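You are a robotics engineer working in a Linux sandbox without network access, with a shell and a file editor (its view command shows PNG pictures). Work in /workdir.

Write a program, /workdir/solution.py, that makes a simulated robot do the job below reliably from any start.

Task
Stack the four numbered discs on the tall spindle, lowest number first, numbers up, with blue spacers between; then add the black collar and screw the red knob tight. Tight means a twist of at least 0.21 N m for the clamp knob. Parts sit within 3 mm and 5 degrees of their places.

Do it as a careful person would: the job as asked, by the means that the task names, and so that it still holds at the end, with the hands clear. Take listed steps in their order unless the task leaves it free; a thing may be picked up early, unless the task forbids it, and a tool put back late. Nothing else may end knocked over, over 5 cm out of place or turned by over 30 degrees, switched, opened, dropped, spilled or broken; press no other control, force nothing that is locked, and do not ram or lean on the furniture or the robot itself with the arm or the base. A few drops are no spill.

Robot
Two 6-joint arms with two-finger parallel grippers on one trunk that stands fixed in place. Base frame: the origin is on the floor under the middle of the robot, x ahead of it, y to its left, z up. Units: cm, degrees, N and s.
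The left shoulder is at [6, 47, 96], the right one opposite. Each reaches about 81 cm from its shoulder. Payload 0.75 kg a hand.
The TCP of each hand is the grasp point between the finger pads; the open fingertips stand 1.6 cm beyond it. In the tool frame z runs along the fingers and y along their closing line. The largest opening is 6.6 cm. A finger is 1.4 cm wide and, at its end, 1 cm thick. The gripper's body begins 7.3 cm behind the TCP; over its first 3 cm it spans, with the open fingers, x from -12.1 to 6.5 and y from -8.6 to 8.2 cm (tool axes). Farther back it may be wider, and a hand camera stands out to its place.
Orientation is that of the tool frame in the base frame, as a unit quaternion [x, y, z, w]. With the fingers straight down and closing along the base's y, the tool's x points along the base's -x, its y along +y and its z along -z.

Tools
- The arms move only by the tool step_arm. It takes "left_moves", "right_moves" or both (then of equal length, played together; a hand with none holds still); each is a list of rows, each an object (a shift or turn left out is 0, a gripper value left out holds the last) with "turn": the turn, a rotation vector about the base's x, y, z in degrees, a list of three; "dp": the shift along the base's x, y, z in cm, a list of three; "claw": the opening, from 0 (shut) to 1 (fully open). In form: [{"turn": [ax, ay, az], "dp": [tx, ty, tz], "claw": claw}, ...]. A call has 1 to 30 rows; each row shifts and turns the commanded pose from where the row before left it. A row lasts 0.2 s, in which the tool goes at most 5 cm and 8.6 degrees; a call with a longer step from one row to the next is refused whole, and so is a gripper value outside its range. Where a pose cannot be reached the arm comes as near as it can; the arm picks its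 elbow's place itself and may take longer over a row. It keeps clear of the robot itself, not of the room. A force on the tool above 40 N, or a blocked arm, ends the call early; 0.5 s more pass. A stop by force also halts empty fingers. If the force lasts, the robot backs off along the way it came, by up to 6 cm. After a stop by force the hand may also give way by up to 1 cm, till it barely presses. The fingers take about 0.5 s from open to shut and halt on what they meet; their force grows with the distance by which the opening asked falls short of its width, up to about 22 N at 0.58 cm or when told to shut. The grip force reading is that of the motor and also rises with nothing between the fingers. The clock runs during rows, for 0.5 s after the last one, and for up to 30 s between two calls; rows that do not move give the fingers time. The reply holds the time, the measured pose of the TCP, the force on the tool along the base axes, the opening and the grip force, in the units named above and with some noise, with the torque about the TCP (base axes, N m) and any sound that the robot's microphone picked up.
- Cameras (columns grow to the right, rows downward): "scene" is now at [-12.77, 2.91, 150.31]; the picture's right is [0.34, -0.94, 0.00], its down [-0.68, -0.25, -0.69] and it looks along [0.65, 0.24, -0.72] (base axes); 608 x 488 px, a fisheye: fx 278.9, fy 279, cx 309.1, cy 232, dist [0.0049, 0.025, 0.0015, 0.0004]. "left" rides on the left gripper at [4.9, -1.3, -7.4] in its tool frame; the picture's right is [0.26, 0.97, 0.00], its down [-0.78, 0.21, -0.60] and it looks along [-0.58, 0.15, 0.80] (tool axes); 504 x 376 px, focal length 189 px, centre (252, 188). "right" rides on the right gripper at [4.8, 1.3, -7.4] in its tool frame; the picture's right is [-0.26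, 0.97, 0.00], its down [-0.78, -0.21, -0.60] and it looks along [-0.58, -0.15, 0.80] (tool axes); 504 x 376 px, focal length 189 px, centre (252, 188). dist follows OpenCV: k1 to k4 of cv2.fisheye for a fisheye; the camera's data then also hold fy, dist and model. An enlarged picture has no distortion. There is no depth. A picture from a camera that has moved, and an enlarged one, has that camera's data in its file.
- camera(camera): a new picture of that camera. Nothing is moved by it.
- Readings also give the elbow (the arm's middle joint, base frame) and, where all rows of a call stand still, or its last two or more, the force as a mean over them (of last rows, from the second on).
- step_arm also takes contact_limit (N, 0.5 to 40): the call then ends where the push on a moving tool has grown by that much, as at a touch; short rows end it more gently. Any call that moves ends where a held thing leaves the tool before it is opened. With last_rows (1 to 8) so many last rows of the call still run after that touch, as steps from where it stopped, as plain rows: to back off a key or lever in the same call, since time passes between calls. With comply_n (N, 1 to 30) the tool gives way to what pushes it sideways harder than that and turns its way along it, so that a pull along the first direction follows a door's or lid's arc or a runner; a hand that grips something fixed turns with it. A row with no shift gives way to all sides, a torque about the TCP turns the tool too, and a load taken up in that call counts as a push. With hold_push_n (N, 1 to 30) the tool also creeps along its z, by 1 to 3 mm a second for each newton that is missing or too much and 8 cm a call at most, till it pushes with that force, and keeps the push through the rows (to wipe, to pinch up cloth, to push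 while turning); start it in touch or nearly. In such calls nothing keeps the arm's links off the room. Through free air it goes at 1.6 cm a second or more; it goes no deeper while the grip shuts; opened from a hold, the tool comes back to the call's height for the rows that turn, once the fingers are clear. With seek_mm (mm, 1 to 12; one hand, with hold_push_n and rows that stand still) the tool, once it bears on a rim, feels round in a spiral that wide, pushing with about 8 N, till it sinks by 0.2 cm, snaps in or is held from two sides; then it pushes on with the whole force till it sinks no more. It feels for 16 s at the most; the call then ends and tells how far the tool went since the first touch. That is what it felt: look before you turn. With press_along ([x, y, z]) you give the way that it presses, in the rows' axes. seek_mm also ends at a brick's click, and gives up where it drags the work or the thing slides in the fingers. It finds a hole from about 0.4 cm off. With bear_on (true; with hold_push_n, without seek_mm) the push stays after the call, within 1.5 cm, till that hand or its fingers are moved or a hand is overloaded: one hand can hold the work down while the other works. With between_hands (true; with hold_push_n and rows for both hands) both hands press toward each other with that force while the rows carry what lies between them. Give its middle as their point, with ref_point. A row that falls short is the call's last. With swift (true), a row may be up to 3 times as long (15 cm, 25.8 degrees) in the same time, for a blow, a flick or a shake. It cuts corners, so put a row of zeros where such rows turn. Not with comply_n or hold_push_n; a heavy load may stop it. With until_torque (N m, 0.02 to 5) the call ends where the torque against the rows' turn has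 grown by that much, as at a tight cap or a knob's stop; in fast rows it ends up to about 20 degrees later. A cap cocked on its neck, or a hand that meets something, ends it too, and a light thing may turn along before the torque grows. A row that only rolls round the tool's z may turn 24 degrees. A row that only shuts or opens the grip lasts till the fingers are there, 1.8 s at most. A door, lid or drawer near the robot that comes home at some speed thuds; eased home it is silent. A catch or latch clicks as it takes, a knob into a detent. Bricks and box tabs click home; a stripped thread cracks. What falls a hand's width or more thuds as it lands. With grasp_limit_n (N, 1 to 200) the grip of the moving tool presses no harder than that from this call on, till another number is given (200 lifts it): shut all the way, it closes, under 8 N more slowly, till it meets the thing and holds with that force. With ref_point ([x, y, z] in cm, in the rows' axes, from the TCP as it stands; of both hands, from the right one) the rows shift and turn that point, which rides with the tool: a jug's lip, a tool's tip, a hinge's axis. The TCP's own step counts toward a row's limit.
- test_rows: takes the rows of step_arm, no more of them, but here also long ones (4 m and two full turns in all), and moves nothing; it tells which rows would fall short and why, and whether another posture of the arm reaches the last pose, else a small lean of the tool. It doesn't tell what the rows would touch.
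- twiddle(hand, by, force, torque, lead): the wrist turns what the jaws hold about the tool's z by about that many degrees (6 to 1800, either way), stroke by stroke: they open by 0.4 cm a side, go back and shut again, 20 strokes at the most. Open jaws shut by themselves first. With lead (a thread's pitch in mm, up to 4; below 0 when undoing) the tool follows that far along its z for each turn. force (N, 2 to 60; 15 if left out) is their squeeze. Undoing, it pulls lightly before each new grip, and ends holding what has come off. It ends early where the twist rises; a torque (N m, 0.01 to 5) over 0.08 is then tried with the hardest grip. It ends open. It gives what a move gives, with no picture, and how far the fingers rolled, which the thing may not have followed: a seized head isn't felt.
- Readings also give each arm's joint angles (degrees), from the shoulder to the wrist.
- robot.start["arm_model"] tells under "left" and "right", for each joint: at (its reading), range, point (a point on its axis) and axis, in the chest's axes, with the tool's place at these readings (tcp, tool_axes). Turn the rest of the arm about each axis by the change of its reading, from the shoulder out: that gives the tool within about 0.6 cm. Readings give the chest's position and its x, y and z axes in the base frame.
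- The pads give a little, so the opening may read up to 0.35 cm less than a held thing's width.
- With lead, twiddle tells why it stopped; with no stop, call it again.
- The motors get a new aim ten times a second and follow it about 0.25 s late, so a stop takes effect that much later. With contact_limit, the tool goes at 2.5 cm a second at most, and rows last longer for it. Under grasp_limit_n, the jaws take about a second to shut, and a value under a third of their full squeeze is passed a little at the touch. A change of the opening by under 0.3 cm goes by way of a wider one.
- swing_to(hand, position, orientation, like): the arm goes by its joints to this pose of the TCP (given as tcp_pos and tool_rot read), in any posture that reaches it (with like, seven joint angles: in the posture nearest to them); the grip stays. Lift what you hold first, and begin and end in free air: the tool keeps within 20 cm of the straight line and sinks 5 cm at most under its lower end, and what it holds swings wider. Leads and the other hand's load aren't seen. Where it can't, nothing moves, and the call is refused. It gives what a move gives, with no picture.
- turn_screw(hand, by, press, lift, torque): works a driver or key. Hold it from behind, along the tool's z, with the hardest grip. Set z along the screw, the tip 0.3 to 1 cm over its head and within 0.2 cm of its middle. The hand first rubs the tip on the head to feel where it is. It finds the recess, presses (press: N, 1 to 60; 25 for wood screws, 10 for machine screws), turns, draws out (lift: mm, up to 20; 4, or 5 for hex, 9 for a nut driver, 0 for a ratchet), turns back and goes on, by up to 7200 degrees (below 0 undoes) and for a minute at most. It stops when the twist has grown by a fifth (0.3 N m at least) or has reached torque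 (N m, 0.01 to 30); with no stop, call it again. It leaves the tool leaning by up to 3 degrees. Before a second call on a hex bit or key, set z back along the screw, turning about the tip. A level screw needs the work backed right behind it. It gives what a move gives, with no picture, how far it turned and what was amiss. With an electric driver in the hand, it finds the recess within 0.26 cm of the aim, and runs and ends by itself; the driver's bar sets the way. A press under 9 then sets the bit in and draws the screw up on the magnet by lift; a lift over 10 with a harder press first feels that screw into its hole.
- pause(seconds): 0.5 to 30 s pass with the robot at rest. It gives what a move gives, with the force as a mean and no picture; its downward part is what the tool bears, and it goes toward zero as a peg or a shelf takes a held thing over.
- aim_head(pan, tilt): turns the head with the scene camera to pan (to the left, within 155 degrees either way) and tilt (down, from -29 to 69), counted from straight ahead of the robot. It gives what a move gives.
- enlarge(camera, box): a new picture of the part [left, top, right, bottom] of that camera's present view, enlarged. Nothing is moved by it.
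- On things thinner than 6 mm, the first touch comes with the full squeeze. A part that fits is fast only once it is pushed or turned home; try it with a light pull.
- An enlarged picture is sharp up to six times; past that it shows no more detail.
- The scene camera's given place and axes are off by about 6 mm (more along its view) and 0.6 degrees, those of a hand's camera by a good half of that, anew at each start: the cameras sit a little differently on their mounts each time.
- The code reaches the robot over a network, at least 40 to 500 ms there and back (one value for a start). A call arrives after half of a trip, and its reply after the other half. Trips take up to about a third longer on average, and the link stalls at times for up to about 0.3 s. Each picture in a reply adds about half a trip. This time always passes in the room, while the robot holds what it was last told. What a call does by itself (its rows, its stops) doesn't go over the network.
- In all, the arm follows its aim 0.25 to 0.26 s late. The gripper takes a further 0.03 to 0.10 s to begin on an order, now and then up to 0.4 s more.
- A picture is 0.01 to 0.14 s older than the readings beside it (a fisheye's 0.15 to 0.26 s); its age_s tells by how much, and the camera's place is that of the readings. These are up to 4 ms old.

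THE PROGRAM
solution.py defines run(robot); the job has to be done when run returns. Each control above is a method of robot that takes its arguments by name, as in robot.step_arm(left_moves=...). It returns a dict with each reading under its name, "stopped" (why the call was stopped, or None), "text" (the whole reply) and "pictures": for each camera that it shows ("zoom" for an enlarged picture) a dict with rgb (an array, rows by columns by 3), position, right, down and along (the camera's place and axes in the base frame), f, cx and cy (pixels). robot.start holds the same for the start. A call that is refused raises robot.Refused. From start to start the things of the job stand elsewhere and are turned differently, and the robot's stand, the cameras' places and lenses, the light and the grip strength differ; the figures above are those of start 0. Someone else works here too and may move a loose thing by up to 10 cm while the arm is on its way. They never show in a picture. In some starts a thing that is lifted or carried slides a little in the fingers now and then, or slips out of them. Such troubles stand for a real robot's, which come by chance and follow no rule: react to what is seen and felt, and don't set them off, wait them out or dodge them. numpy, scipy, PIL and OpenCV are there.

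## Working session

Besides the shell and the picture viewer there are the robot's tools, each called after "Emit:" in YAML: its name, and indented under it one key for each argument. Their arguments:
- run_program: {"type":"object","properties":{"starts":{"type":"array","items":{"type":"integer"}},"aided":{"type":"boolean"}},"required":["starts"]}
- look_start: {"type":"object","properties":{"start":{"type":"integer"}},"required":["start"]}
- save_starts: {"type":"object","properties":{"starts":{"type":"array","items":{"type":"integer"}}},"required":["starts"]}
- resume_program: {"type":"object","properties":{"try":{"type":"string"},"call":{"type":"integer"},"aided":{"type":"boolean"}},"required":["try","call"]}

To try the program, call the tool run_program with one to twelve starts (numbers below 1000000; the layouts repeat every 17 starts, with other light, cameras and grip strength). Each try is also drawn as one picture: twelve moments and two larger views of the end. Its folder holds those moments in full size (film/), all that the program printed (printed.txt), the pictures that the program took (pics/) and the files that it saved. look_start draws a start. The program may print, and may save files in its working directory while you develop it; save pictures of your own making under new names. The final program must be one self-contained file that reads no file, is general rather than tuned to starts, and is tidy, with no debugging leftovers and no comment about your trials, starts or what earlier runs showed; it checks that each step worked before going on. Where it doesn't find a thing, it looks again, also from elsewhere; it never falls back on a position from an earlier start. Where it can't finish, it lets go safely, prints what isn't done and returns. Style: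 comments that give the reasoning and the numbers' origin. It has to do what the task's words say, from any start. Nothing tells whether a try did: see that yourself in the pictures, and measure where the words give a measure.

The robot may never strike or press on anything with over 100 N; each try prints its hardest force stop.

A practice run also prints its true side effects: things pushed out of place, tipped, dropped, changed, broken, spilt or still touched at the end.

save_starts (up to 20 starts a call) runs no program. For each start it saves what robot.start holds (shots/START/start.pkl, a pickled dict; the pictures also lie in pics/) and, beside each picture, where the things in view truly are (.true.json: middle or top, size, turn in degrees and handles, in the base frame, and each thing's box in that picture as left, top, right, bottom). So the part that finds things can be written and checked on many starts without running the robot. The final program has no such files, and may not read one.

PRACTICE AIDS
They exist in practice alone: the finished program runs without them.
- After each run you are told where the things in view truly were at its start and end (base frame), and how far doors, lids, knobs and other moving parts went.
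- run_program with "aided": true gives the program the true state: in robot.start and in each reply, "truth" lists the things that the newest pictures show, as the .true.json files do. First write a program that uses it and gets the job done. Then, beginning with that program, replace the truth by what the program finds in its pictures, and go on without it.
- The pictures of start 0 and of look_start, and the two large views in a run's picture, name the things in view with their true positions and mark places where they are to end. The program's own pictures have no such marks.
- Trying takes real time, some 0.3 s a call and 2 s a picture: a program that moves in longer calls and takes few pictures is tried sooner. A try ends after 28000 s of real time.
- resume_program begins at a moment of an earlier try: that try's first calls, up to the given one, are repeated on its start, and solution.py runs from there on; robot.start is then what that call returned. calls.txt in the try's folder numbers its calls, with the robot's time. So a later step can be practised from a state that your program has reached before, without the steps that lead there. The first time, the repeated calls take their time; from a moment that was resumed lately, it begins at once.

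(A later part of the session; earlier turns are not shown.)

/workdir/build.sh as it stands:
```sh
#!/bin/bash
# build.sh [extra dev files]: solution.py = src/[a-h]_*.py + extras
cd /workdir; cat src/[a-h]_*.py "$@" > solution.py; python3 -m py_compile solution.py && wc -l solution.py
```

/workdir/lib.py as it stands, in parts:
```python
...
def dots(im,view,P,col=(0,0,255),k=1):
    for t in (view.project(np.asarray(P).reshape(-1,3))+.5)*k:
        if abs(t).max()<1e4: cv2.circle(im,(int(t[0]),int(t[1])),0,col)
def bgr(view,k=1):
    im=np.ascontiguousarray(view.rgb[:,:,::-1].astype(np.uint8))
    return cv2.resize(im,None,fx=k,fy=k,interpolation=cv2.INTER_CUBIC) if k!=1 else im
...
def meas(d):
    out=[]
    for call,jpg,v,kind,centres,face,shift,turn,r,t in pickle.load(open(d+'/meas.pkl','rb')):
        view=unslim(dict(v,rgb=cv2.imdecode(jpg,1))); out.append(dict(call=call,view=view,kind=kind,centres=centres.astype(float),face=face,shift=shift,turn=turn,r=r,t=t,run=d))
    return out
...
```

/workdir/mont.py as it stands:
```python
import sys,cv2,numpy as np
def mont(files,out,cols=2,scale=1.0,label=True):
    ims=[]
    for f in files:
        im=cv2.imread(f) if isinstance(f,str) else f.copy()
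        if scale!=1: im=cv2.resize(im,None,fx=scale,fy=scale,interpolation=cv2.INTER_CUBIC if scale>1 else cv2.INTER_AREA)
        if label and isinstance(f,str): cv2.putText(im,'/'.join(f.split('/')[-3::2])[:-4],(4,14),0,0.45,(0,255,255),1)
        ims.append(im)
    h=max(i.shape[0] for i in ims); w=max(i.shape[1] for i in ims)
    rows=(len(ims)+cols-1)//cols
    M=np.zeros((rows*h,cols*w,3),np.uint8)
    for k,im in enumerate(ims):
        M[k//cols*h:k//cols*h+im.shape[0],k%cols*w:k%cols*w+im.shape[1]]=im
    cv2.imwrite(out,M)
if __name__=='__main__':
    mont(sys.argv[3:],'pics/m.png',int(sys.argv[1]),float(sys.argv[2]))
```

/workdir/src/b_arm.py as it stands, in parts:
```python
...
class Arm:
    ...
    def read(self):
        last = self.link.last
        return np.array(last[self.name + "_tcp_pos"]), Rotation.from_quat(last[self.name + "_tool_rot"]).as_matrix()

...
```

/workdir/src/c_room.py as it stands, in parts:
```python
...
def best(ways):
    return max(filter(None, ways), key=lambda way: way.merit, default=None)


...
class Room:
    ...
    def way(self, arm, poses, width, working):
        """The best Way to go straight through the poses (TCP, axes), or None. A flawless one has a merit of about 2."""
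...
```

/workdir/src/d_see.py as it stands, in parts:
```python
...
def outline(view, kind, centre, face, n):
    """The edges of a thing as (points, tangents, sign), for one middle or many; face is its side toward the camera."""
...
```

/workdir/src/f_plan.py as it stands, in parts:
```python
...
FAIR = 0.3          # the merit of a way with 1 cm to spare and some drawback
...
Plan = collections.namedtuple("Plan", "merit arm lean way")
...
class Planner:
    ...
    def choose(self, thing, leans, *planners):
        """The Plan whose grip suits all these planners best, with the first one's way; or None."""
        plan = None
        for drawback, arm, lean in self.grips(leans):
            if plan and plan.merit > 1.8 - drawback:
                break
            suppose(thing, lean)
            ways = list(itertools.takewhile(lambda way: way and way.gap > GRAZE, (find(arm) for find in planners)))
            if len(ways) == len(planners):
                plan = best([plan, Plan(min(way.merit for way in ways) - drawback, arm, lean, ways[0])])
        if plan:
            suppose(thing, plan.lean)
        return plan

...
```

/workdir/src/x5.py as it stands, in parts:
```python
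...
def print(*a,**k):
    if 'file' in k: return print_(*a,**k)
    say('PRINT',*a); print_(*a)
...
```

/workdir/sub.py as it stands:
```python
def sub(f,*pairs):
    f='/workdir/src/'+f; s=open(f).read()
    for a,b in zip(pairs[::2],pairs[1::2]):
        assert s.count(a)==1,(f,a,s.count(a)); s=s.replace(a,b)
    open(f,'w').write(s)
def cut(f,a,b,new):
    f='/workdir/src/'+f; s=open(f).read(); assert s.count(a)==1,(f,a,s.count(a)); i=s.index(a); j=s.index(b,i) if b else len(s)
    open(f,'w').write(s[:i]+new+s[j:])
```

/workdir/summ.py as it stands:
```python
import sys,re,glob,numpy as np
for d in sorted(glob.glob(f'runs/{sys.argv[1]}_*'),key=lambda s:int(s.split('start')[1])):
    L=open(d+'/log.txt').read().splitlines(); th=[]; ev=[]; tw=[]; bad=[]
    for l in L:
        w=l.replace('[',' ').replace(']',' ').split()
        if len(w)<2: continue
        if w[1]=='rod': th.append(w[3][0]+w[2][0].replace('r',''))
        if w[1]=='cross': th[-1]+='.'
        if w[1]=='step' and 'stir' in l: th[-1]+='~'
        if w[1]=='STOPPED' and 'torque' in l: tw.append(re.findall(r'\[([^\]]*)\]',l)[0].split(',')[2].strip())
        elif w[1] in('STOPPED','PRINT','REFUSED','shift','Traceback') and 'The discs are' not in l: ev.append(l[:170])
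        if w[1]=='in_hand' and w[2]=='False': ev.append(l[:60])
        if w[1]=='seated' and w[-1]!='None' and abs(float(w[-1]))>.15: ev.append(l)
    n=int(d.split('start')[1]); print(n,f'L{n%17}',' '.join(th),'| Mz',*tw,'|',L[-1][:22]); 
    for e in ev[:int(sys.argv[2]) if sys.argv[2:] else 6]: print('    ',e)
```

```bash
cd /workdir && cat > e.py <<'E'
from sub import *
sub('f_plan.py','''                plan = best([plan, Plan(min(way.merit for way in ways) - drawback, arm, lean, ways[0])])
''','''                worst, *others = sorted(way.merit for way in ways)      # a second poor way is a risk on top
                merit = worst + sum(min(other - FAIR, 0) for other in others) - drawback
                plan = best([plan, Plan(merit, arm, lean, ways[0])])
''')
E
python3 e.py
(python3 t2.py 15 7 0 1 2 3 4 5 > o1.txt 2>&1 & python3 t2.py 6 10 8 9 11 12 13 14 16 > o2.txt 2>&1; wait); cat o1.txt o2.txt
```

```text
15 Dr 3.2 e57 r2.2@123|sp r30 m0.6 g2.7 e56|Dl 5.6 e90 r2.2@123|sp r0 m1.7 g4.2 e65|Dr 3.9 e54 r2.4@123|sp r0 m1.7 g8.9 e65|Dl 5.6 e61 r2.4@123|co r30 m1.3 g2.8 e56|SHIFT knob [ 5. 12.]->[ 3. 18.] l30 m-1.8 g0.2|kn r30 m0.5 g1.6 e56|stroke r 180 lean0 e71 146s
7 Dr 5.4 e60 r2.2@123|sp r15 m0.7 g2.0 e72|Dr 2.6 e50 r2.2@123|sp r0 m1.8 g4.2 e87|Dr 5.6 e59 r2.4@123|sp r0 m1.8 g5.4 e87|Dr 4.4 e60 r2.4@123|SHIFT collar [ 1. 21.]->[ 3. 21.] l0 m1.1 g1.6|co r15 m0.7 g2.0 e71|kn r30 m0.5 g1.3 e56|stroke r 180 lean0 e92 71s
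0 Dl 3.7 e57 r2.2@73|sp r30 m0.5 g1.6 e68|Dl 5.6 e96 r2.2@73|sp r30 m1.0 g2.9 e68|Dl 4.0 e73 r2.4@113|sp r30 m1.0 g4.0 e68|Dl 5.6 e64 r2.4@113|SHIFT collar [16. 15.]->[ 3. 33.] l15 m0.8 g2.2|co l30 m0.8 g2.0 e63|kn r30 m1.0 g4.6 e67|stroke r 114 lean30 e48 66s
1 Dr 5.6 e54 r2.0@93|sp r30 m0.7 g1.7 e70|Dr 3.7 e61 r1.9@93|sp r0 m1.8 g3.9 e96|Dr 5.6 e76 r2.2@93|sp r0 m1.8 g6.9 e96|Dr 5.0 e55 r2.4@113|co r0 m2.0 g4.1 e96|kn r0 m1.8 g3.3 e96|stroke r 180 lean0 e101 26s
2 SHIFT spacer [-4. -7.]->[ -0. -30.] r0 m1.8 g2.0|Dr 5.0 e60 r2.2@123|sp r15 m0.6 g3.2 e57|Dl 5.6 e99 r2.2@123|sp r0 m1.7 g4.1 e75|Dr 5.0 e57 r2.4@123|sp r0 m1.7 g4.0 e75|Dr 2.6 e53 r2.4@123|SHIFT collar [ 4. 14.]->[ 3. 33.] l0 m0.9 g1.5|co l30 m0.4 g2.1 e49|kn r0 m1.7 g10.2 e75|stroke r 180 lean0 e81 155s
3 SHIFT knob [-5.  3.]->[ -0. -27.] r30 m0.3 g1.2|Dr 3.2 e52 r2.2@103|sp r30 m0.6 g2.3 e57|Dl 5.6 e69 r2.2@103|sp r0 m1.7 g4.0 e65|Dr 3.9 e59 r2.4@103|sp r0 m1.7 g3.7 e65|Dl 5.3 e59 r2.4@113|co r0 m1.9 g4.2 e65|kn r0 m1.7 g12.9 e65|stroke r 180 lean0 e71 28s
4 SHIFT collar [7. 3.]->[ -0. -30.] r0 m0.7 g0.9|Dr 4.0 e59 r0.9@123|sp r15 m0.6 g2.0 e56|Dl 5.6 e61 r0.9@123|sp r0 m1.8 g2.9 e75|Dr 5.6 e60 r1.9@73|sp r0 m1.8 g4.0 e75|Dr 2.5 e51 r2.4@113|co r0 m2.0 g10.8 e75|kn r15 m1.5 g3.7 e56|stroke r 180 lean0 e81 28s
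5 Dr 1.8 e46 r2.3@93|sp r30 m0.5 g1.6 e61|Dl 5.6 e60 r2.2@103|sp r15 m1.3 g3.5 e56|Dr 2.2 e58 r2.4@103|sp r15 m1.3 g4.7 e56|Dl 4.6 e58 r2.4@113|co r15 m1.5 g4.2 e56|kn r15 m1.3 g8.7 e56|stroke r 180 lean0 e55 17s
6 Dr 1.8 e50 r2.2@113|sp r30 m0.5 g2.4 e62|Dl 5.6 e80 r2.2@113|sp r15 m1.3 g4.6 e58|Dr 2.2 e58 r2.4@113|sp r15 m1.3 g6.6 e58|Dl 5.5 e59 r2.4@113|SHIFT collar [ 2. 11.]->[-8.  6.] l30 m-0.7 g0.6|co r30 m0.4 g1.3 e91|kn r15 m1.3 g6.0 e57|stroke r 180 lean0 e58 77s
10 Dl 4.8 e57 r1.8@103|sp r30 m0.5 g2.8 e58|Dl 5.6 e99 r1.8@103|sp r15 m1.3 g4.0 e59|Dr 2.2 e53 r2.4@73|sp r15 m1.3 g5.8 e59|Dl 5.6 e72 r2.4@123|co r30 m1.2 g3.6 e90|SHIFT knob [ 3. 11.]->[ 3. 18.] l15 m0.1 g1.0|kn l30 m0.4 g1.6 e58|stroke r 180 lean0 e56 140s
8 Dr 5.0 e58 r2.2@113|sp r15 m0.6 g2.6 e59|Dl 5.6 e80 r2.2@113|sp r0 m1.7 g5.7 e77|Dr 5.6 e56 r2.4@113|sp r0 m1.7 g5.2 e77|Dr 2.6 e54 r2.4@113|co r30 m1.3 g2.9 e67|kn r15 m1.5 g3.7 e59|stroke r 180 lean0 e83 18s
9 SHIFT knob [10.  4.]->[  3. -30.] r15 m1.5 g2.3|Dr 5.0 e58 r2.2@113|sp r15 m0.6 g3.2 e59|Dl 5.6 e80 r2.2@113|sp r0 m1.7 g4.4 e77|Dr 5.6 e56 r2.4@113|sp r0 m1.7 g4.1 e77|Dr 2.6 e54 r2.4@113|co r0 m1.9 g2.4 e77|kn r0 m1.7 g10.2 e77|stroke r 180 lean0 e83 33s
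11 SHIFT knob [-8. -0.]->[ -0. -30.] r0 m1.6 g1.9|Dr 5.6 e54 r2.2@123|sp r30 m0.7 g2.1 e70|Dr 3.7 e61 r2.2@123|sp r0 m1.8 g4.2 e96|Dr 5.6 e76 r2.4@113|sp r0 m1.8 g4.3 e96|Dr 5.0 e55 r2.4@113|co r0 m2.0 g7.6 e96|kn r0 m1.8 g9.4 e96|stroke r 180 lean0 e101 32s
12 Dr 5.6 e54 r2.2@103|sp r30 m0.7 g2.1 e70|Dr 3.7 e61 r2.2@103|sp r0 m1.8 g4.3 e96|Dr 5.6 e76 r2.4@103|sp r0 m1.8 g5.9 e96|Dr 5.0 e55 r2.4@113|co r0 m2.0 g4.6 e96|kn r0 m1.8 g11.6 e96|stroke r 180 lean0 e101 25s
13 Dr 0.6 e41 r2.1@103|sp r30 m0.5 g1.9 e78|Dl 5.6 e67 r2.1@103|sp r15 m1.3 g4.3 e57|Dl 5.4 e56 r2.4@93|sp r15 m1.3 g4.3 e57|Dl 5.0 e57 r2.4@113|co r30 m1.2 g3.5 e81|kn r15 m1.3 g7.9 e57|stroke r 138 lean15 e46 48s
14 SHIFT knob [ 8. -1.]->[ -0. -33.] r0 m1.8 g2.2|Dr 3.2 e58 r2.2@133|sp r30 m0.5 g2.0 e58|Dl 5.6 e107 r2.2@133|sp r0 m1.7 g4.2 e61|Dr 3.0 e55 r2.4@133|sp r0 m1.7 g3.3 e61|Dl 5.6 e85 r2.4@133|co r0 m1.9 g4.3 e61|kn r0 m1.7 g9.6 e61|stroke r 180 lean0 e67 39s
16 Dr 5.0 e58 r2.2@113|sp r15 m0.6 g2.6 e59|Dl 5.6 e80 r2.2@113|sp r0 m1.7 g5.9 e77|Dr 5.6 e56 r2.4@113|sp r0 m1.7 g6.5 e77|Dr 2.6 e54 r2.4@113|co r15 m1.4 g2.4 e58|kn r0 m1.7 g10.4 e77|stroke r 180 lean0 e83 27s
```

```bash
cd /workdir && ./build.sh src/x0.py src/x5.py
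```

```text
1720 solution.py
```

Emit:
run_program:
  starts: [92,109,117,108,112,119,104,115,106,116,105,107]
  aided: true

```text
start 92: the program ran to its end; ended at 923 s after 474 calls; force stops 0; side effects: none; picture: runs/027_start92/film.png
truly, at the start (base frame, cm): numbered disc middle [41.8, -1.7, 85.8], turned -90.0 degrees; spacer middle [28.5, -24.5, 80.9], turned -90.0 degrees; numbered disc middle [29.8, 11.8, 85.8], turned -90.0 degrees; spacer middle [26.9, -29.2, 80.9], turned -95.0 degrees; numbered disc middle [29.8, -1.7, 85.8], turned -90.0 degrees; spacer middle [27.1, -38.5, 80.9], turned -12.0 degrees; numbered disc middle [41.8, 11.8, 85.8], turned -90.0 degrees; clamp collar middle [34.2, 5.1, 80.6], turned 22.0 degrees; clamp knob middle [40.4, -19.1, 81.0], turned -17.0 degrees
truly, at the end (base frame, cm): numbered disc middle [32.8, -15.5, 85.8], turned -122.0 degrees; numbered disc middle [32.8, -15.5, 88.2], turned -114.0 degrees; spacer middle [32.8, -15.5, 87.0], turned -66.0 degrees; numbered disc middle [32.8, -15.5, 90.6], turned -139.0 degrees; spacer middle [32.8, -15.5, 89.4], turned 18.0 degrees; numbered disc middle [32.8, -15.5, 93.0], turned -89.0 degrees; clamp collar middle [32.8, -15.5, 93.9], turned 10.0 degrees; clamp knob middle [32.8, -15.5, 95.5], turned -32.0 degrees
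truly, parts that move: enter key slides from 0 (shut) to 1 (open) mm: -0 at the start, -0 to -0 on the way, -0 at the end
The discs are stacked and the knob is tight.

start 109: the program ran to its end; ended at 872 s after 487 calls; force stops 0; side effects: none; picture: runs/027_start109/film.png
truly, at the start (base frame, cm): numbered disc middle [41.8, -1.7, 85.8], turned -90.0 degrees; spacer middle [28.5, -24.5, 80.9], turned -90.0 degrees; numbered disc middle [29.8, 11.8, 85.8], turned -90.0 degrees; spacer middle [26.9, -29.2, 80.9], turned -95.0 degrees; numbered disc middle [29.8, -1.7, 85.8], turned -90.0 degrees; spacer middle [27.1, -38.5, 80.9], turned -12.0 degrees; numbered disc middle [41.8, 11.8, 85.8], turned -90.0 degrees; clamp collar middle [34.2, 5.1, 80.6], turned 22.0 degrees; clamp knob middle [40.4, -19.1, 81.0], turned -17.0 degrees
truly, at the end (base frame, cm): numbered disc middle [32.9, -15.5, 85.8], turned -121.0 degrees; numbered disc middle [32.8, -15.5, 88.2], turned -114.0 degrees; spacer middle [32.8, -15.5, 87.0], turned -66.0 degrees; numbered disc middle [32.8, -15.5, 90.6], turned -139.0 degrees; spacer middle [32.8, -15.5, 89.4], turned 17.0 degrees; numbered disc middle [32.8, -15.6, 93.0], turned -65.0 degrees; clamp collar middle [32.7, -15.5, 93.9], turned 13.0 degrees; clamp knob middle [32.8, -15.5, 95.5], turned 81.0 degrees
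the right arm stopped in row 7 (right hand): the held thing left the tool; the commanded pose is now the measured one; trying again
The discs are stacked and the knob is tight.

start 117: the program ran to its end; ended at 858 s after 477 calls; force stops 0; side effects: none; picture: runs/027_start117/film.png
truly, at the start (base frame, cm): numbered disc middle [46.8, 3.3, 85.8], turned -90.0 degrees; spacer middle [33.5, -19.5, 80.9], turned -90.0 degrees; numbered disc middle [34.8, 16.8, 85.8], turned -90.0 degrees; spacer middle [33.5, -25.7, 80.9], turned -90.0 degrees; numbered disc middle [34.8, 3.3, 85.8], turned -90.0 degrees; spacer middle [31.4, -41.4, 80.9], turned -88.0 degrees; numbered disc middle [46.8, 16.8, 85.8], turned -90.0 degrees; clamp collar middle [57.4, -9.3, 80.6], turned -77.0 degrees; clamp knob middle [43.0, 1.0, 81.0], turned 62.0 degrees
truly, at the end (base frame, cm): numbered disc middle [37.8, -10.6, 85.8], turned -90.0 degrees; numbered disc middle [37.8, -10.5, 88.2], turned -39.0 degrees; spacer middle [37.8, -10.5, 89.4], turned -84.0 degrees; numbered disc middle [37.9, -10.5, 90.6], turned -124.0 degrees; spacer middle [37.8, -10.5, 91.8], turned -49.0 degrees; numbered disc middle [37.8, -10.5, 93.0], turned -40.0 degrees; clamp collar middle [37.8, -10.5, 93.9], turned -69.0 degrees; clamp knob middle [37.8, -10.5, 95.5], turned 38.0 degrees
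truly, parts that move: enter key slides from 0 (shut) to 1 (open) mm: -0 at the start, -0 to -0 on the way, -0 at the end; laptop lid turns from 0 (shut) to 130 (open) degrees: 106 at the start, 106 to 106 on the way, 106 at the end
The discs are stacked and the knob is tight.

start 108: the program ran to its end; ended at 919 s after 484 calls; force stops 0; side effects: none; picture: runs/027_start108/film.png
truly, at the start (base frame, cm): numbered disc middle [51.8, 3.3, 85.8], turned -90.0 degrees; spacer middle [38.5, -19.5, 80.9], turned -90.0 degrees; numbered disc middle [39.8, 16.8, 85.8], turned -90.0 degrees; spacer middle [38.5, -25.7, 80.9], turned -90.0 degrees; numbered disc middle [39.8, 3.3, 85.8], turned -90.0 degrees; spacer middle [37.4, -38.3, 80.9], turned -126.0 degrees; numbered disc middle [51.8, 16.8, 85.8], turned -90.0 degrees; clamp collar middle [45.0, 0.0, 80.6], turned 57.0 degrees; clamp knob middle [56.1, -37.6, 81.0], turned -119.0 degrees
truly, at the end (base frame, cm): numbered disc middle [42.8, -10.5, 85.8], turned -91.0 degrees; spacer middle [42.8, -10.5, 87.0], turned -86.0 degrees; numbered disc middle [42.8, -10.6, 88.2], turned -50.0 degrees; spacer middle [42.8, -10.6, 89.4], turned -81.0 degrees; numbered disc middle [42.8, -10.5, 90.6], turned -125.0 degrees; spacer middle [42.8, -10.5, 91.8], turned -97.0 degrees; numbered disc middle [42.8, -10.5, 93.0], turned -60.0 degrees; clamp collar middle [42.8, -10.5, 93.9], turned 26.0 degrees; clamp knob middle [42.8, -10.5, 95.5], turned -126.0 degrees
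truly, parts that move: enter key slides from 0 (shut) to 1 (open) mm: -0 at the start, -0 to -0 on the way, -0 at the end
the spacer is no longer where it was seen; trying again
The discs are stacked and the knob is tight.

start 112: the program ran to its end; ended at 1005 s after 493 calls; force stops 0; side effects: none; picture: runs/027_start112/film.png
truly, at the start (base frame, cm): numbered disc middle [46.8, 8.3, 85.8], turned -90.0 degrees; spacer middle [33.5, -14.5, 80.9], turned -90.0 degrees; numbered disc middle [34.8, 21.8, 85.8], turned -90.0 degrees; spacer middle [36.0, -22.5, 80.9], turned 60.0 degrees; numbered disc middle [34.8, 8.3, 85.8], turned -90.0 degrees; spacer middle [44.7, -35.4, 80.9], turned 133.0 degrees; numbered disc middle [46.8, 21.8, 85.8], turned -90.0 degrees; clamp collar middle [43.3, -14.5, 80.6], turned 94.0 degrees; clamp knob middle [41.0, 5.1, 81.0], turned -23.0 degrees
truly, at the end (base frame, cm): numbered disc middle [37.8, -5.5, 85.8], turned -87.0 degrees; spacer middle [37.8, -5.5, 87.0], turned -111.0 degrees; numbered disc middle [37.8, -5.6, 88.2], turned -58.0 degrees; spacer middle [37.8, -5.5, 89.4], turned -10.0 degrees; numbered disc middle [37.8, -5.6, 90.6], turned -153.0 degrees; spacer middle [37.8, -5.5, 91.8], turned -64.0 degrees; numbered disc middle [37.9, -5.5, 93.0], turned -50.0 degrees; clamp collar middle [37.8, -5.5, 93.9], turned 81.0 degrees; clamp knob middle [37.8, -5.5, 95.5], turned 169.0 degrees
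truly, parts that move: enter key slides from 0 (shut) to 1 (open) mm: -0 at the start, -0 to -0 on the way, -0 at the end
The discs are stacked and the knob is tight.

start 119: the program ran to its end; ended at 1006 s after 600 calls; force stops 0; side effects: none; picture: runs/027_start119/film.png
truly, at the start (base frame, cm): numbered disc middle [51.8, 13.3, 85.8], turned -90.0 degrees; spacer middle [49.9, -6.2, 80.9], turned -114.0 degrees; numbered disc middle [39.8, 26.8, 85.8], turned -90.0 degrees; spacer middle [50.5, -12.6, 80.9], turned 120.0 degrees; numbered disc middle [39.8, 13.3, 85.8], turned -90.0 degrees; spacer middle [40.4, -24.7, 80.9], turned 47.0 degrees; numbered disc middle [51.8, 26.8, 85.8], turned -90.0 degrees; clamp knob middle [50.2, -23.0, 81.0], turned 146.0 degrees
truly, at the end (base frame, cm): numbered disc middle [42.8, -0.5, 85.8], turned -90.0 degrees; spacer middle [42.8, -0.5, 87.0], turned -124.0 degrees; numbered disc middle [42.8, -0.5, 88.2], turned -69.0 degrees; spacer middle [42.8, -0.5, 89.4], turned 100.0 degrees; numbered disc middle [42.8, -0.6, 90.6], turned -59.0 degrees; spacer middle [42.8, -0.5, 91.8], turned 17.0 degrees; numbered disc middle [42.8, -0.5, 93.0], turned -60.0 degrees; clamp collar middle [42.8, -0.5, 93.9], turned -126.0 degrees; clamp knob middle [42.8, -0.5, 95.5], turned 61.0 degrees
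truly, parts that move: enter key slides from 0 (shut) to 1 (open) mm: -0 at the start, -0 to -0 on the way, -0 at the end
the right arm stopped in row 1 (right hand): the held thing left the tool; the commanded pose is now the measured one; trying again
The discs are stacked and the knob is tight.

start 104: the program ran to its end; ended at 895 s after 490 calls; force stops 0; side effects: none; picture: runs/027_start104/film.png
truly, at the start (base frame, cm): numbered disc middle [41.8, 3.3, 85.8], turned -90.0 degrees; spacer middle [28.7, -17.3, 80.9], turned 99.0 degrees; numbered disc middle [29.8, 16.8, 85.8], turned -90.0 degrees; spacer middle [28.5, -25.7, 80.9], turned -90.0 degrees; numbered disc middle [29.8, 3.3, 85.8], turned -90.0 degrees; spacer middle [28.5, -31.9, 80.9], turned -90.0 degrees; numbered disc middle [41.8, 16.8, 85.8], turned -90.0 degrees; clamp collar middle [36.7, 3.2, 80.6], turned 45.0 degrees; clamp knob middle [34.0, -34.4, 81.0], turned 152.0 degrees
truly, at the end (base frame, cm): numbered disc middle [32.8, -10.5, 85.8], turned -90.0 degrees; spacer middle [32.8, -10.5, 91.8], turned 104.0 degrees; numbered disc middle [32.8, -10.5, 88.2], turned -29.0 degrees; spacer middle [32.7, -10.5, 87.0], turned -90.0 degrees; numbered disc middle [32.9, -10.5, 90.6], turned -119.0 degrees; spacer middle [32.8, -10.5, 89.4], turned -70.0 degrees; numbered disc middle [32.8, -10.5, 93.0], turned -67.0 degrees; clamp collar middle [32.8, -10.5, 93.9], turned 173.0 degrees; clamp knob middle [32.8, -10.5, 95.5], turned 120.0 degrees
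truly, parts that move: enter key slides from 0 (shut) to 1 (open) mm: -0 at the start, -0 to -0 on the way, -0 at the end
The discs are stacked and the knob is tight.

start 115: the program ran to its end; ended at 887 s after 501 calls; force stops 0; side effects: none; picture: runs/027_start115/film.png
truly, at the start (base frame, cm): numbered disc middle [56.8, 3.3, 85.8], turned -90.0 degrees; spacer middle [43.5, -19.5, 80.9], turned -90.0 degrees; numbered disc middle [44.8, 16.8, 85.8], turned -90.0 degrees; spacer middle [43.5, -25.7, 80.9], turned -90.0 degrees; numbered disc middle [44.8, 3.3, 85.8], turned -90.0 degrees; spacer middle [45.4, -33.8, 80.9], turned 146.0 degrees; numbered disc middle [56.8, 16.8, 85.8], turned -90.0 degrees; clamp collar middle [53.7, -19.1, 80.6], turned -74.0 degrees; clamp knob middle [52.6, -35.6, 81.0], turned -35.0 degrees
truly, at the end (base frame, cm): numbered disc middle [47.8, -10.5, 85.8], turned -90.0 degrees; spacer middle [47.8, -10.5, 87.0], turned -110.0 degrees; numbered disc middle [47.8, -10.5, 88.2], turned -68.0 degrees; spacer middle [47.8, -10.5, 89.4], turned -151.0 degrees; numbered disc middle [47.8, -10.5, 90.6], turned -90.0 degrees; spacer middle [47.8, -10.5, 91.8], turned -27.0 degrees; numbered disc middle [47.8, -10.6, 93.0], turned -106.0 degrees; clamp collar middle [47.8, -10.5, 93.9], turned -85.0 degrees; clamp knob middle [47.8, -10.5, 95.5], turned 96.0 degrees
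truly, parts that move: enter key slides from 0 (shut) to 1 (open) mm: -0 at the start, -0 to -0 on the way, -0 at the end
the spacer is no longer where it was seen; trying again
The discs are stacked and the knob is tight.

start 106: the program ran to its end; ended at 953 s after 468 calls; force stops 0; side effects: none; picture: runs/027_start106/film.png
truly, at the start (base frame, cm): numbered disc middle [51.8, -6.7, 85.8], turned -90.0 degrees; spacer middle [38.6, -31.0, 80.9], turned -90.0 degrees; numbered disc middle [39.8, 6.8, 85.8], turned -90.0 degrees; spacer middle [38.5, -35.7, 80.9], turned -90.0 degrees; numbered disc middle [39.8, -6.7, 85.8], turned -90.0 degrees; spacer middle [38.5, -41.9, 80.9], turned -90.0 degrees; numbered disc middle [51.8, 6.8, 85.8], turned -90.0 degrees; clamp collar middle [49.6, -18.0, 80.6], turned 120.0 degrees; clamp knob middle [45.3, -33.1, 81.0], turned 26.0 degrees
truly, at the end (base frame, cm): numbered disc middle [42.8, -20.5, 85.8], turned -140.0 degrees; numbered disc middle [42.8, -20.4, 88.2], turned -45.0 degrees; spacer middle [42.8, -20.5, 89.4], turned -70.0 degrees; numbered disc middle [42.8, -20.5, 90.6], turned 161.0 degrees; spacer middle [42.8, -20.5, 91.8], turned -61.0 degrees; numbered disc middle [42.9, -20.5, 93.0], turned -90.0 degrees; clamp collar middle [42.8, -20.5, 93.9], turned 110.0 degrees; clamp knob middle [42.8, -20.5, 95.5], turned -20.0 degrees
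truly, parts that move: enter key slides from 0 (shut) to 1 (open) mm: -0 at the start, -0 to -0 on the way, -0 at the end
The discs are stacked and the knob is tight.

start 116: the program ran to its end; ended at 933 s after 498 calls; force stops 0; side effects: none; picture: runs/027_start116/film.png
truly, at the start (base frame, cm): numbered disc middle [41.8, 8.3, 85.8], turned -90.0 degrees; spacer middle [28.7, -15.6, 80.9], turned -92.0 degrees; numbered disc middle [29.8, 21.8, 85.8], turned -90.0 degrees; spacer middle [28.5, -20.7, 80.9], turned -90.0 degrees; numbered disc middle [29.8, 8.3, 85.8], turned -90.0 degrees; spacer middle [28.4, -34.1, 80.9], turned 133.0 degrees; numbered disc middle [41.8, 21.8, 85.8], turned -90.0 degrees; clamp collar middle [36.1, -30.7, 80.6], turned 117.0 degrees; clamp knob middle [40.7, -6.8, 81.0], turned 32.0 degrees
truly, at the end (base frame, cm): numbered disc middle [32.8, -5.5, 85.8], turned -91.0 degrees; numbered disc middle [32.8, -5.6, 88.2], turned -39.0 degrees; spacer middle [32.8, -5.5, 89.4], turned -84.0 degrees; numbered disc middle [32.8, -5.6, 90.6], turned -109.0 degrees; spacer middle [32.8, -5.5, 91.8], turned 164.0 degrees; numbered disc middle [32.9, -5.5, 93.0], turned -41.0 degrees; clamp collar middle [32.8, -5.5, 93.9], turned 146.0 degrees; clamp knob middle [32.8, -5.5, 95.5], turned 127.0 degrees
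truly, parts that move: green button slides from 0 (shut) to 4 (open) mm: -0 at the start, -0 to -0 on the way, -0 at the end; red button slides from 0 (shut) to 4 (open) mm: -0 at the start, -0 to -0 on the way, -0 at the end; enter key slides from 0 (shut) to 1 (open) mm: -0 at the start, -0 to -0 on the way, -0 at the end
the spacer is no longer where it was seen; trying again
The discs are stacked and the knob is tight.

start 105: the program ran to its end; ended at 1221 s after 718 calls; force stops 0; side effects: stack disc is still touched; picture: runs/027_start105/film.png
truly, at the start (base frame, cm): numbered disc middle [51.8, -1.7, 85.8], turned -90.0 degrees; spacer middle [38.5, -24.5, 80.9], turned -90.0 degrees; numbered disc middle [39.8, 11.8, 85.8], turned -90.0 degrees; spacer middle [37.4, -34.6, 80.9], turned -178.0 degrees; numbered disc middle [39.8, -1.7, 85.8], turned -90.0 degrees; spacer middle [37.3, -45.3, 80.9], turned -31.0 degrees; numbered disc middle [51.8, 11.8, 85.8], turned -90.0 degrees; clamp collar middle [53.4, -29.3, 80.6], turned 59.0 degrees; clamp knob middle [37.7, -12.7, 81.0], turned 172.0 degrees
truly, at the end (base frame, cm): numbered disc middle [42.8, -15.5, 85.8], turned -130.0 degrees; spacer middle [42.8, -15.5, 87.0], turned -110.0 degrees; numbered disc middle [42.8, -15.6, 88.2], turned -54.0 degrees; spacer middle [42.8, -15.5, 89.4], turned -158.0 degrees; numbered disc middle [42.7, -15.5, 90.6], turned -151.0 degrees; spacer middle [42.7, -15.5, 91.8], turned 9.0 degrees; numbered disc middle [51.7, 11.4, 88.0], turned -89.0 degrees; clamp collar middle [53.4, -29.3, 80.6], turned 59.0 degrees; clamp knob middle [42.4, -42.4, 81.0], turned 17.0 degrees; laptop middle [87.5, -4.2, 80.6], turned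 -95.0 degrees
truly, parts that move: enter key slides from 0 (shut) to 1 (open) mm: -0 at the start, -0 to -0 on the way, -0 at the end
the knob is no longer where it was seen; trying again
the disc 24 does not go onto the rod; trying again
the disc 24 does not go onto the rod; trying again
the disc 24 does not go onto the rod; trying again
the disc 24 does not go onto the rod; trying again
Not done: the disc 24 does not go onto the rod. On the spindle: disc 21, spacer, disc 22, spacer, disc 23, spacer.

start 107: the program ran to its end; ended at 886 s after 472 calls; force stops 0; side effects: none; picture: runs/027_start107/film.png
truly, at the start (base frame, cm): numbered disc middle [56.8, -1.7, 85.8], turned -90.0 degrees; spacer middle [43.5, -24.5, 80.9], turned -90.0 degrees; numbered disc middle [44.8, 11.8, 85.8], turned -90.0 degrees; spacer middle [43.5, -30.7, 80.9], turned -90.0 degrees; numbered disc middle [44.8, -1.7, 85.8], turned -90.0 degrees; spacer middle [43.5, -36.9, 80.9], turned -90.0 degrees; numbered disc middle [56.8, 11.8, 85.8], turned -90.0 degrees; clamp collar middle [60.4, -25.2, 80.6], turned -88.0 degrees; clamp knob middle [58.7, -33.4, 81.0], turned 175.0 degrees
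truly, at the end (base frame, cm): numbered disc middle [47.8, -15.5, 85.8], turned -129.0 degrees; spacer middle [47.8, -15.5, 87.0], turned -111.0 degrees; numbered disc middle [47.8, -15.6, 88.2], turned -64.0 degrees; spacer middle [47.8, -15.6, 89.4], turned -92.0 degrees; numbered disc middle [47.8, -15.5, 90.6], turned -146.0 degrees; spacer middle [47.8, -15.6, 91.8], turned 127.0 degrees; numbered disc middle [47.8, -15.6, 93.0], turned -156.0 degrees; clamp collar middle [47.7, -15.5, 93.9], turned -131.0 degrees; clamp knob middle [47.8, -15.5, 95.5], turned 141.0 degrees
truly, parts that move: enter key slides from 0 (shut) to 1 (open) mm: -0 at the start, -0 to -0 on the way, -0 at the end
The discs are stacked and the knob is tight.
```

```bash
cd /workdir && python3 summ.py 027; grep -n "disc 24" runs/027_start105/log.txt | head -3; awk '/in_rack disc 24/{f=1} f' runs/027_start105/log.txt | cut -c1-200 | head -60; echo ...; tail -12 runs/027_start105/log.txt | cut -c1-250
```

```text
92 L7 d. s.~~ d. s.~~ d.~ s. d. c. k.~~ | Mz -0.21 -0.28 -0.32 | 923/474 cpu 177.446542
     93/53 shift right spacer [ 32.75 -46.5   80.9 ]
     514/306 shift left collar [36.25  4.5  80.6 ]
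104 L2 d. s. d. s. d. s. d. cl. k.~ | Mz -0.18 -0.35 -0.32 | 894/490 cpu 256.308306
     86/53 shift right spacer [ 32.  -39.5  80.9]
     482/313 shift left collar [35.5 23.5 80.6]
105 L3 d. s.~ d. s. d. s.~ d.~~~~.~~~~.~~~~.~~~~.~~~~ d.~~~~.~~~~.~~~~.~~~~.~~~~ d.~~~~.~~~~.~~~~.~~~~.~~~~ d.~~~~.~~~~.~~~~.~~~~.~~~~ d.~~~~.~~~~.~~~~.~~~~.~~~~ | Mz | 1220/718 cpu 171.25019
     94/55 shift right knob [ 42.5  -41.    81.05]
     128/59 PRINT the knob is no longer where it was seen; trying again
     133/66 shift right knob [ 42.5  -41.    81.05]
     555/321 in_hand False [0.06 0.   4.15] [-0.  1. -0.] 0.55
     582/338 in_hand False [0.06 0.   4.15] [-0.  1. -0.] 0.55
     606/352 in_hand False [0.06 0.   4.15] [-0.  1. -0.] 0.55
106 L4 d. s. d.~ s. d. s. d. c.~ k. | Mz -0.15 -0.28 -0.25 | 953/468 cpu 151.775893
     104/55 shift right collar [ 40.5 -51.   80.6]
107 L5 d. s. d. s.~ d.~ s.~ d. c.~~~ k. | Mz -0.23 -0.29 -0.34 | 886/472 cpu 133.931056
108 L6 d.~ s. d. s.~~ d.~ s.~ d.~ c. k. | Mz -0.22 -0.31 -0.29 | 919/484 cpu 199.736945
     167/94 PRINT the spacer is no longer where it was seen; trying again
     522/316 shift left collar [34.75 -4.5  80.6 ]
109 L7 d. s. d. s. d. s. d. c. k. | Mz -0.16 -0.31 -0.26 | 872/487 cpu 189.404996
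     84/55 shift right spacer [ 31.25 -44.5   80.9 ]
     418/275 STOPPED step_arm stopped in row 7 (right hand): the held thing left the tool; the commanded pose is now the ([-0.22, 0.13, 0.24], [7.0, 7.1, 3.2])
     418/276 PRINT the right arm stopped in row 7 (right hand): the held thing left the tool; the commanded pose is now the measured one; trying again
     470/312 shift left collar [34.75  6.5  80.6 ]
112 L10 d. s. d. s.~ d. s. d. c.~~~~.~ kl.~ | Mz -0.25 -0.31 -0.3 | 1004/493 cpu 228.66151
     635/363 shift left knob [41.   12.   81.05]
115 L13 d. s. d. s. d. s. d. c. k. | Mz -0.15 -0.17 -0.14 -0.15 -0.12 -0.33 -0.36 -0.38 | 887/501 cpu 149.343414
     379/240 PRINT the spacer is no longer where it was seen; trying again
116 L14 d.~ s. d. s. d. s. d. c. k. | Mz -0.2 -0.29 -0.25 | 933/498 cpu 147.815667
     90/53 shift right knob [ 33.75 -38.5   81.05]
     198/110 PRINT the spacer is no longer where it was seen; trying again
117 L15 d. s. d. s. d. s. d. c. k. | Mz -0.23 -0.32 -0.24 | 858/477 cpu 240.765887
     507/342 shift left knob [40.25  6.5  81.05]
119 L0 d. s. d. s.~~ d.~ s.~~~~ d. cl.~ k.~~~~. | Mz -0.35 -0.4 -0.51 | 1006/600 cpu 178.41976
     499/344 shift left collar [44.25 32.   80.6 ]
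     890/546 STOPPED step_arm stopped in row 1 (right hand): the held thing left the tool; the commanded pose is now the ([-0.22, 0.11, 0.1], [9.8, 10.1, 4.2])
     891/547 PRINT the right arm stopped in row 1 (right hand): the held thing left the tool; the commanded pose is now the measured one; trying again
130:509/297 in_rack disc 24 True [ 0.   -0.05  0.  ]
131:509/297 plan left disc 24 (np.float64(5.2624622370704275), array([ 29.03,  35.77,  58.68,  21.5 ,  74.37, -66.25]))
133:529/305 closed left disc 24 0.59 [-0.45 -0.    4.06]
509/297 in_rack disc 24 True [ 0.   -0.05  0.  ]
509/297 plan left disc 24 (np.float64(5.2624622370704275), array([ 29.03,  35.77,  58.68,  21.5 ,  74.37, -66.25]))
528/304 settle left 4 [-0.04  0.2  -0.19] q [ 28.97  38.69  67.38  22.99  64.02 -71.23] dq [ 0.09 -0.03 -0.23  0.25 -0.07  0.12] [-1.  1.  1. -1.  1.  1.] [ 0.   -0.09  0.01  0.17 -0.09  0.1   0.   -0
529/305 closed left disc 24 0.59 [-0.45 -0.    4.06]
533/307 take right disc 24 (np.float64(4.134002901190199), array([ 33.05,  -5.88,  96.33,  54.53,  63.3 , -67.32]))
543/314 closed right disc 24 0.55 [0.06 0.   4.15]
549/317 rod right disc 24 (np.float64(2.3094752633976383), array([  8.74,  31.99,  98.53,  92.01,  94.29, -38.58]))
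555/321   measure disc [0.35 8.   1.  ] None vs guess None err None
555/321 in_hand False [0.06 0.   4.15] [-0.  1. -0.] 0.55
562/328 cross right disc 24 [-0.04 -0.01  0.36]
563/329 step right disc 24 0.05 [0.09 0.02 0.03]
564/330 step right disc 24 -0.1 [ 0.04 -0.01  0.03]
565/331 step right disc 24 -0.25 [-0.01 -0.01  0.02]
566/332 step right disc 24 -0.4 [-0.   -0.    0.02]
570/333 step right disc 24 stir [0.24 0.08 0.01]
573/334 step right disc 24 stir [0.18 0.07 0.02]
577/335 step right disc 24 stir [ 0.25 -0.01  0.  ]
580/336 step right disc 24 stir [ 0.1  -0.01  0.04]
582/338   measure disc [0.35 9.   1.  ] None vs guess None err None
582/338 in_hand False [0.06 0.   4.15] [-0.  1. -0.] 0.55
586/342 cross right disc 24 [-0.06  0.    0.25]
587/343 step right disc 24 0.05 [-0.04 -0.01  0.06]
588/344 step right disc 24 -0.1 [0.1  0.   0.05]
589/345 step right disc 24 -0.25 [0.11 0.01 0.04]
590/346 step right disc 24 -0.4 [0.13 0.02 0.01]
593/347 step right disc 24 stir [0.15 0.   0.01]
597/348 step right disc 24 stir [ 0.21 -0.01  0.02]
601/349 step right disc 24 stir [ 0.33 -0.1   0.01]
604/350 step right disc 24 stir [ 0.29 -0.02  0.01]
606/352   measure disc [0.35 8.   1.  ] None vs guess None err None
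606/352 in_hand False [0.06 0.   4.15] [-0.  1. -0.] 0.55
610/356 settle right 4 [-0.08  0.01 -0.13] q [  8.72  35.18  98.19  91.82  94.14 -41.34] dq [-0.03 -0.02 -0.23  0.04  0.07  0.17] [-1.  1. -1. -1.  1.  0.] [-0.02 -0.05 -0.21  0.24 -0.16  0.03 -0.03 -
613/359 cross right disc 24 [0.02 0.02 0.27]
614/360 step right disc 24 0.05 [ 0.38 -0.02  0.06]
615/361 step right disc 24 -0.1 [ 0.3  -0.02  0.05]
616/362 step right disc 24 -0.25 [ 0.31 -0.01  0.02]
617/363 step right disc 24 -0.4 [0.37 0.03 0.02]
620/364 step right disc 24 stir [0.58 0.03 0.02]
624/365 step right disc 24 stir [0.64 0.01 0.01]
628/366 step right disc 24 stir [0.73 0.02 0.01]
631/367 step right disc 24 stir [ 0.67 -0.03  0.01]
632/369   measure disc [0.35 4.   1.  ] None vs guess None err None
632/369 in_hand False [0.06 0.   4.15] [-0.  1. -0.] 0.55
638/374 cross right disc 24 [-0.07  0.04  0.4 ]
639/375 step right disc 24 0.05 [-0.07  0.27  0.02]
640/376 step right disc 24 -0.1 [-0.05  0.27  0.01]
641/377 step right disc 24 -0.25 [-0.05  0.28  0.01]
642/378 step right disc 24 -0.4 [-0.03  0.28 -0.  ]
646/379 step right disc 24 stir [ 0.12  0.33 -0.  ]
649/380 step right disc 24 stir [0.17 0.26 0.03]
653/381 step right disc 24 stir [0.22 0.21 0.01]
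656/382 step right disc 24 stir [0.33 0.17 0.02]
658/384   measure disc [0.36 9.   1.  ] None vs guess None err None
658/384 in_hand False [0.06 0.   4.15] [-0.  1. -0.] 0.55
662/388 cross right disc 24 [-0.08  0.01  0.36]
663/389 step right disc 24 0.05 [-0.12 -0.21  0.17]
664/390 step right disc 24 -0.1 [-0.13 -0.34  0.09]
665/391 step right disc 24 -0.25 [-0.05 -0.24  0.02]
666/392 step right disc 24 -0.4 [-0.05 -0.23  0.02]
670/393 step right disc 24 stir [ 0.02 -0.32  0.02]
...
1182/697 cross right disc 24 [0.01 0.08 0.28]
1183/698 step right disc 24 0.05 [-0.2  -0.26  0.15]
1184/699 step right disc 24 -0.1 [-0.2  -0.28  0.04]
1185/700 step right disc 24 -0.25 [-0.15 -0.25  0.03]
1186/701 step right disc 24 -0.4 [-0.14 -0.24  0.  ]
1190/702 step right disc 24 stir [ 0.04 -0.16  0.01]
1193/703 step right disc 24 stir [ 0.05 -0.26  0.02]
1197/704 step right disc 24 stir [ 0.07 -0.24  0.01]
1201/705 step right disc 24 stir [ 0.19 -0.22  0.01]
1201/705 PRINT Not done: the disc 24 does not go onto the rod. On the spindle: disc 21, spacer, disc 22, spacer, disc 23, spacer.
1220/718 settle right 10 [0.15 0.29 2.26] q [ 37.71  64.1   27.99  61.66  56.09 -69.56] dq [ 0.06  0.9   1.26 -1.08 -0.12 -0.86] [ 1.  1.  1. -1. -1. -1.] [ 0.14 -0.19  0.1   0.01  0.08 -0.22  0.15  0.29  0.14  0.51  0.16 -0.02]
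1220/718 cpu 171.250198315
```

View /workdir/runs/027_start105/film.png

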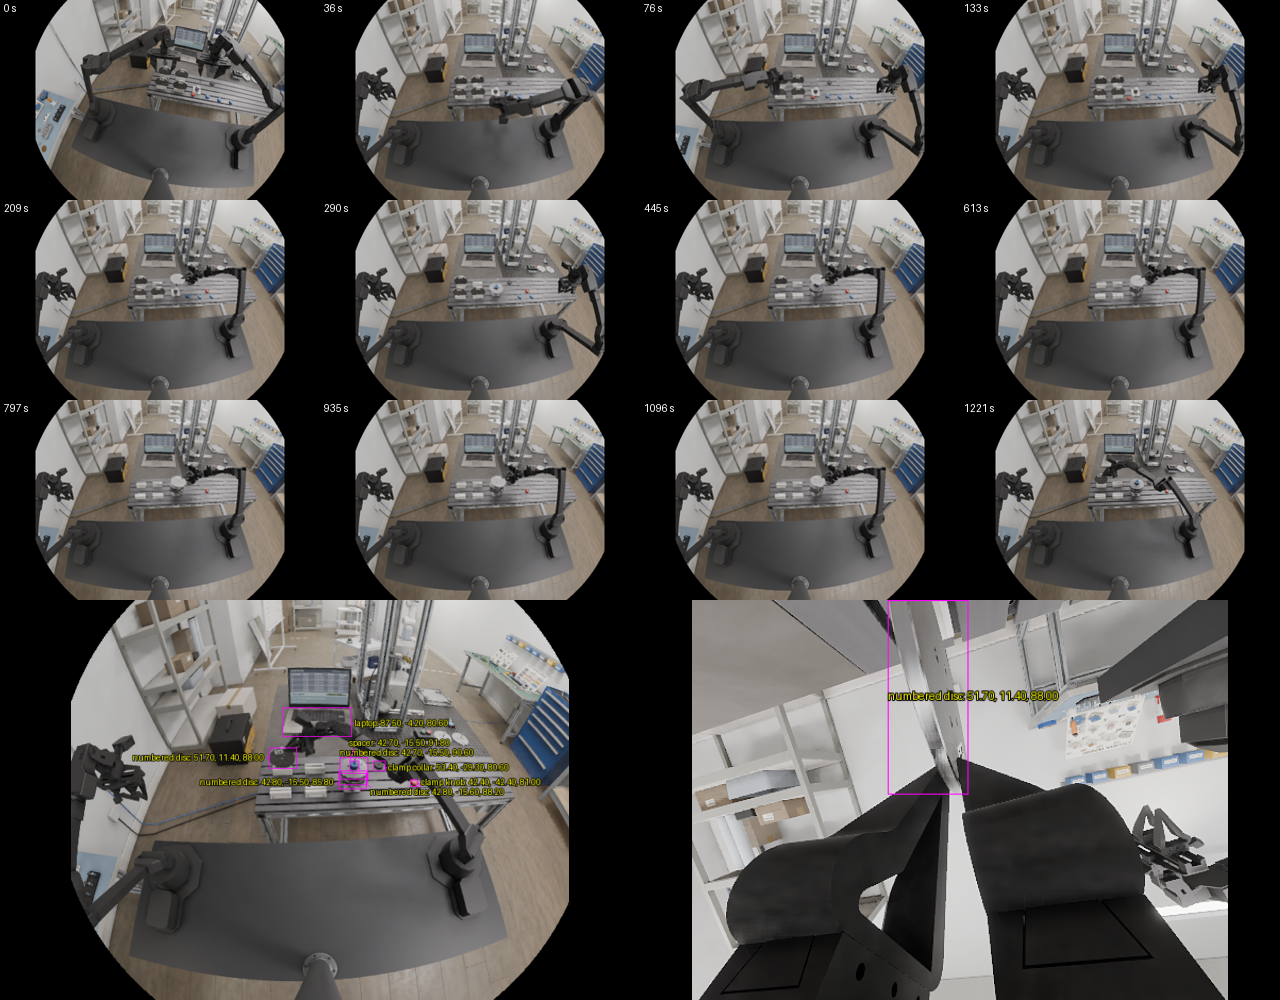

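```bash
cd /workdir && cat > v4.py <<'E'
exec(open('lib.py').read())
M=[m for m in meas(sys.argv[1]) if m['kind']==sys.argv[2] and m['call']>=int(sys.argv[3])][:int(sys.argv[4])]
ims=[]
for m in M:
    print(m['call'],m['centres'].mean(0),m['t'] and m['t']['centre'],m['r'] and m['r'][0])
    im=bgr(m['view']); 
    for P,_,_ in outline(m['view'],m['kind'],m['centres'].mean(0),m['face'],90): dots(im,m['view'],P,(0,0,255))
    ims.append(im)
mont(ims,'pics/m.png',3)
E
python3 v4.py runs/027_start105 disc 260 3
```

```text
321 [ 42.89 -14.04  96.48] [40.3, -15.4, 96.5] None
338 [ 42.94 -13.98  96.75] [40.3, -15.4, 96.7] None
352 [ 42.99 -14.02  96.85] [40.3, -15.4, 96.8] None
```

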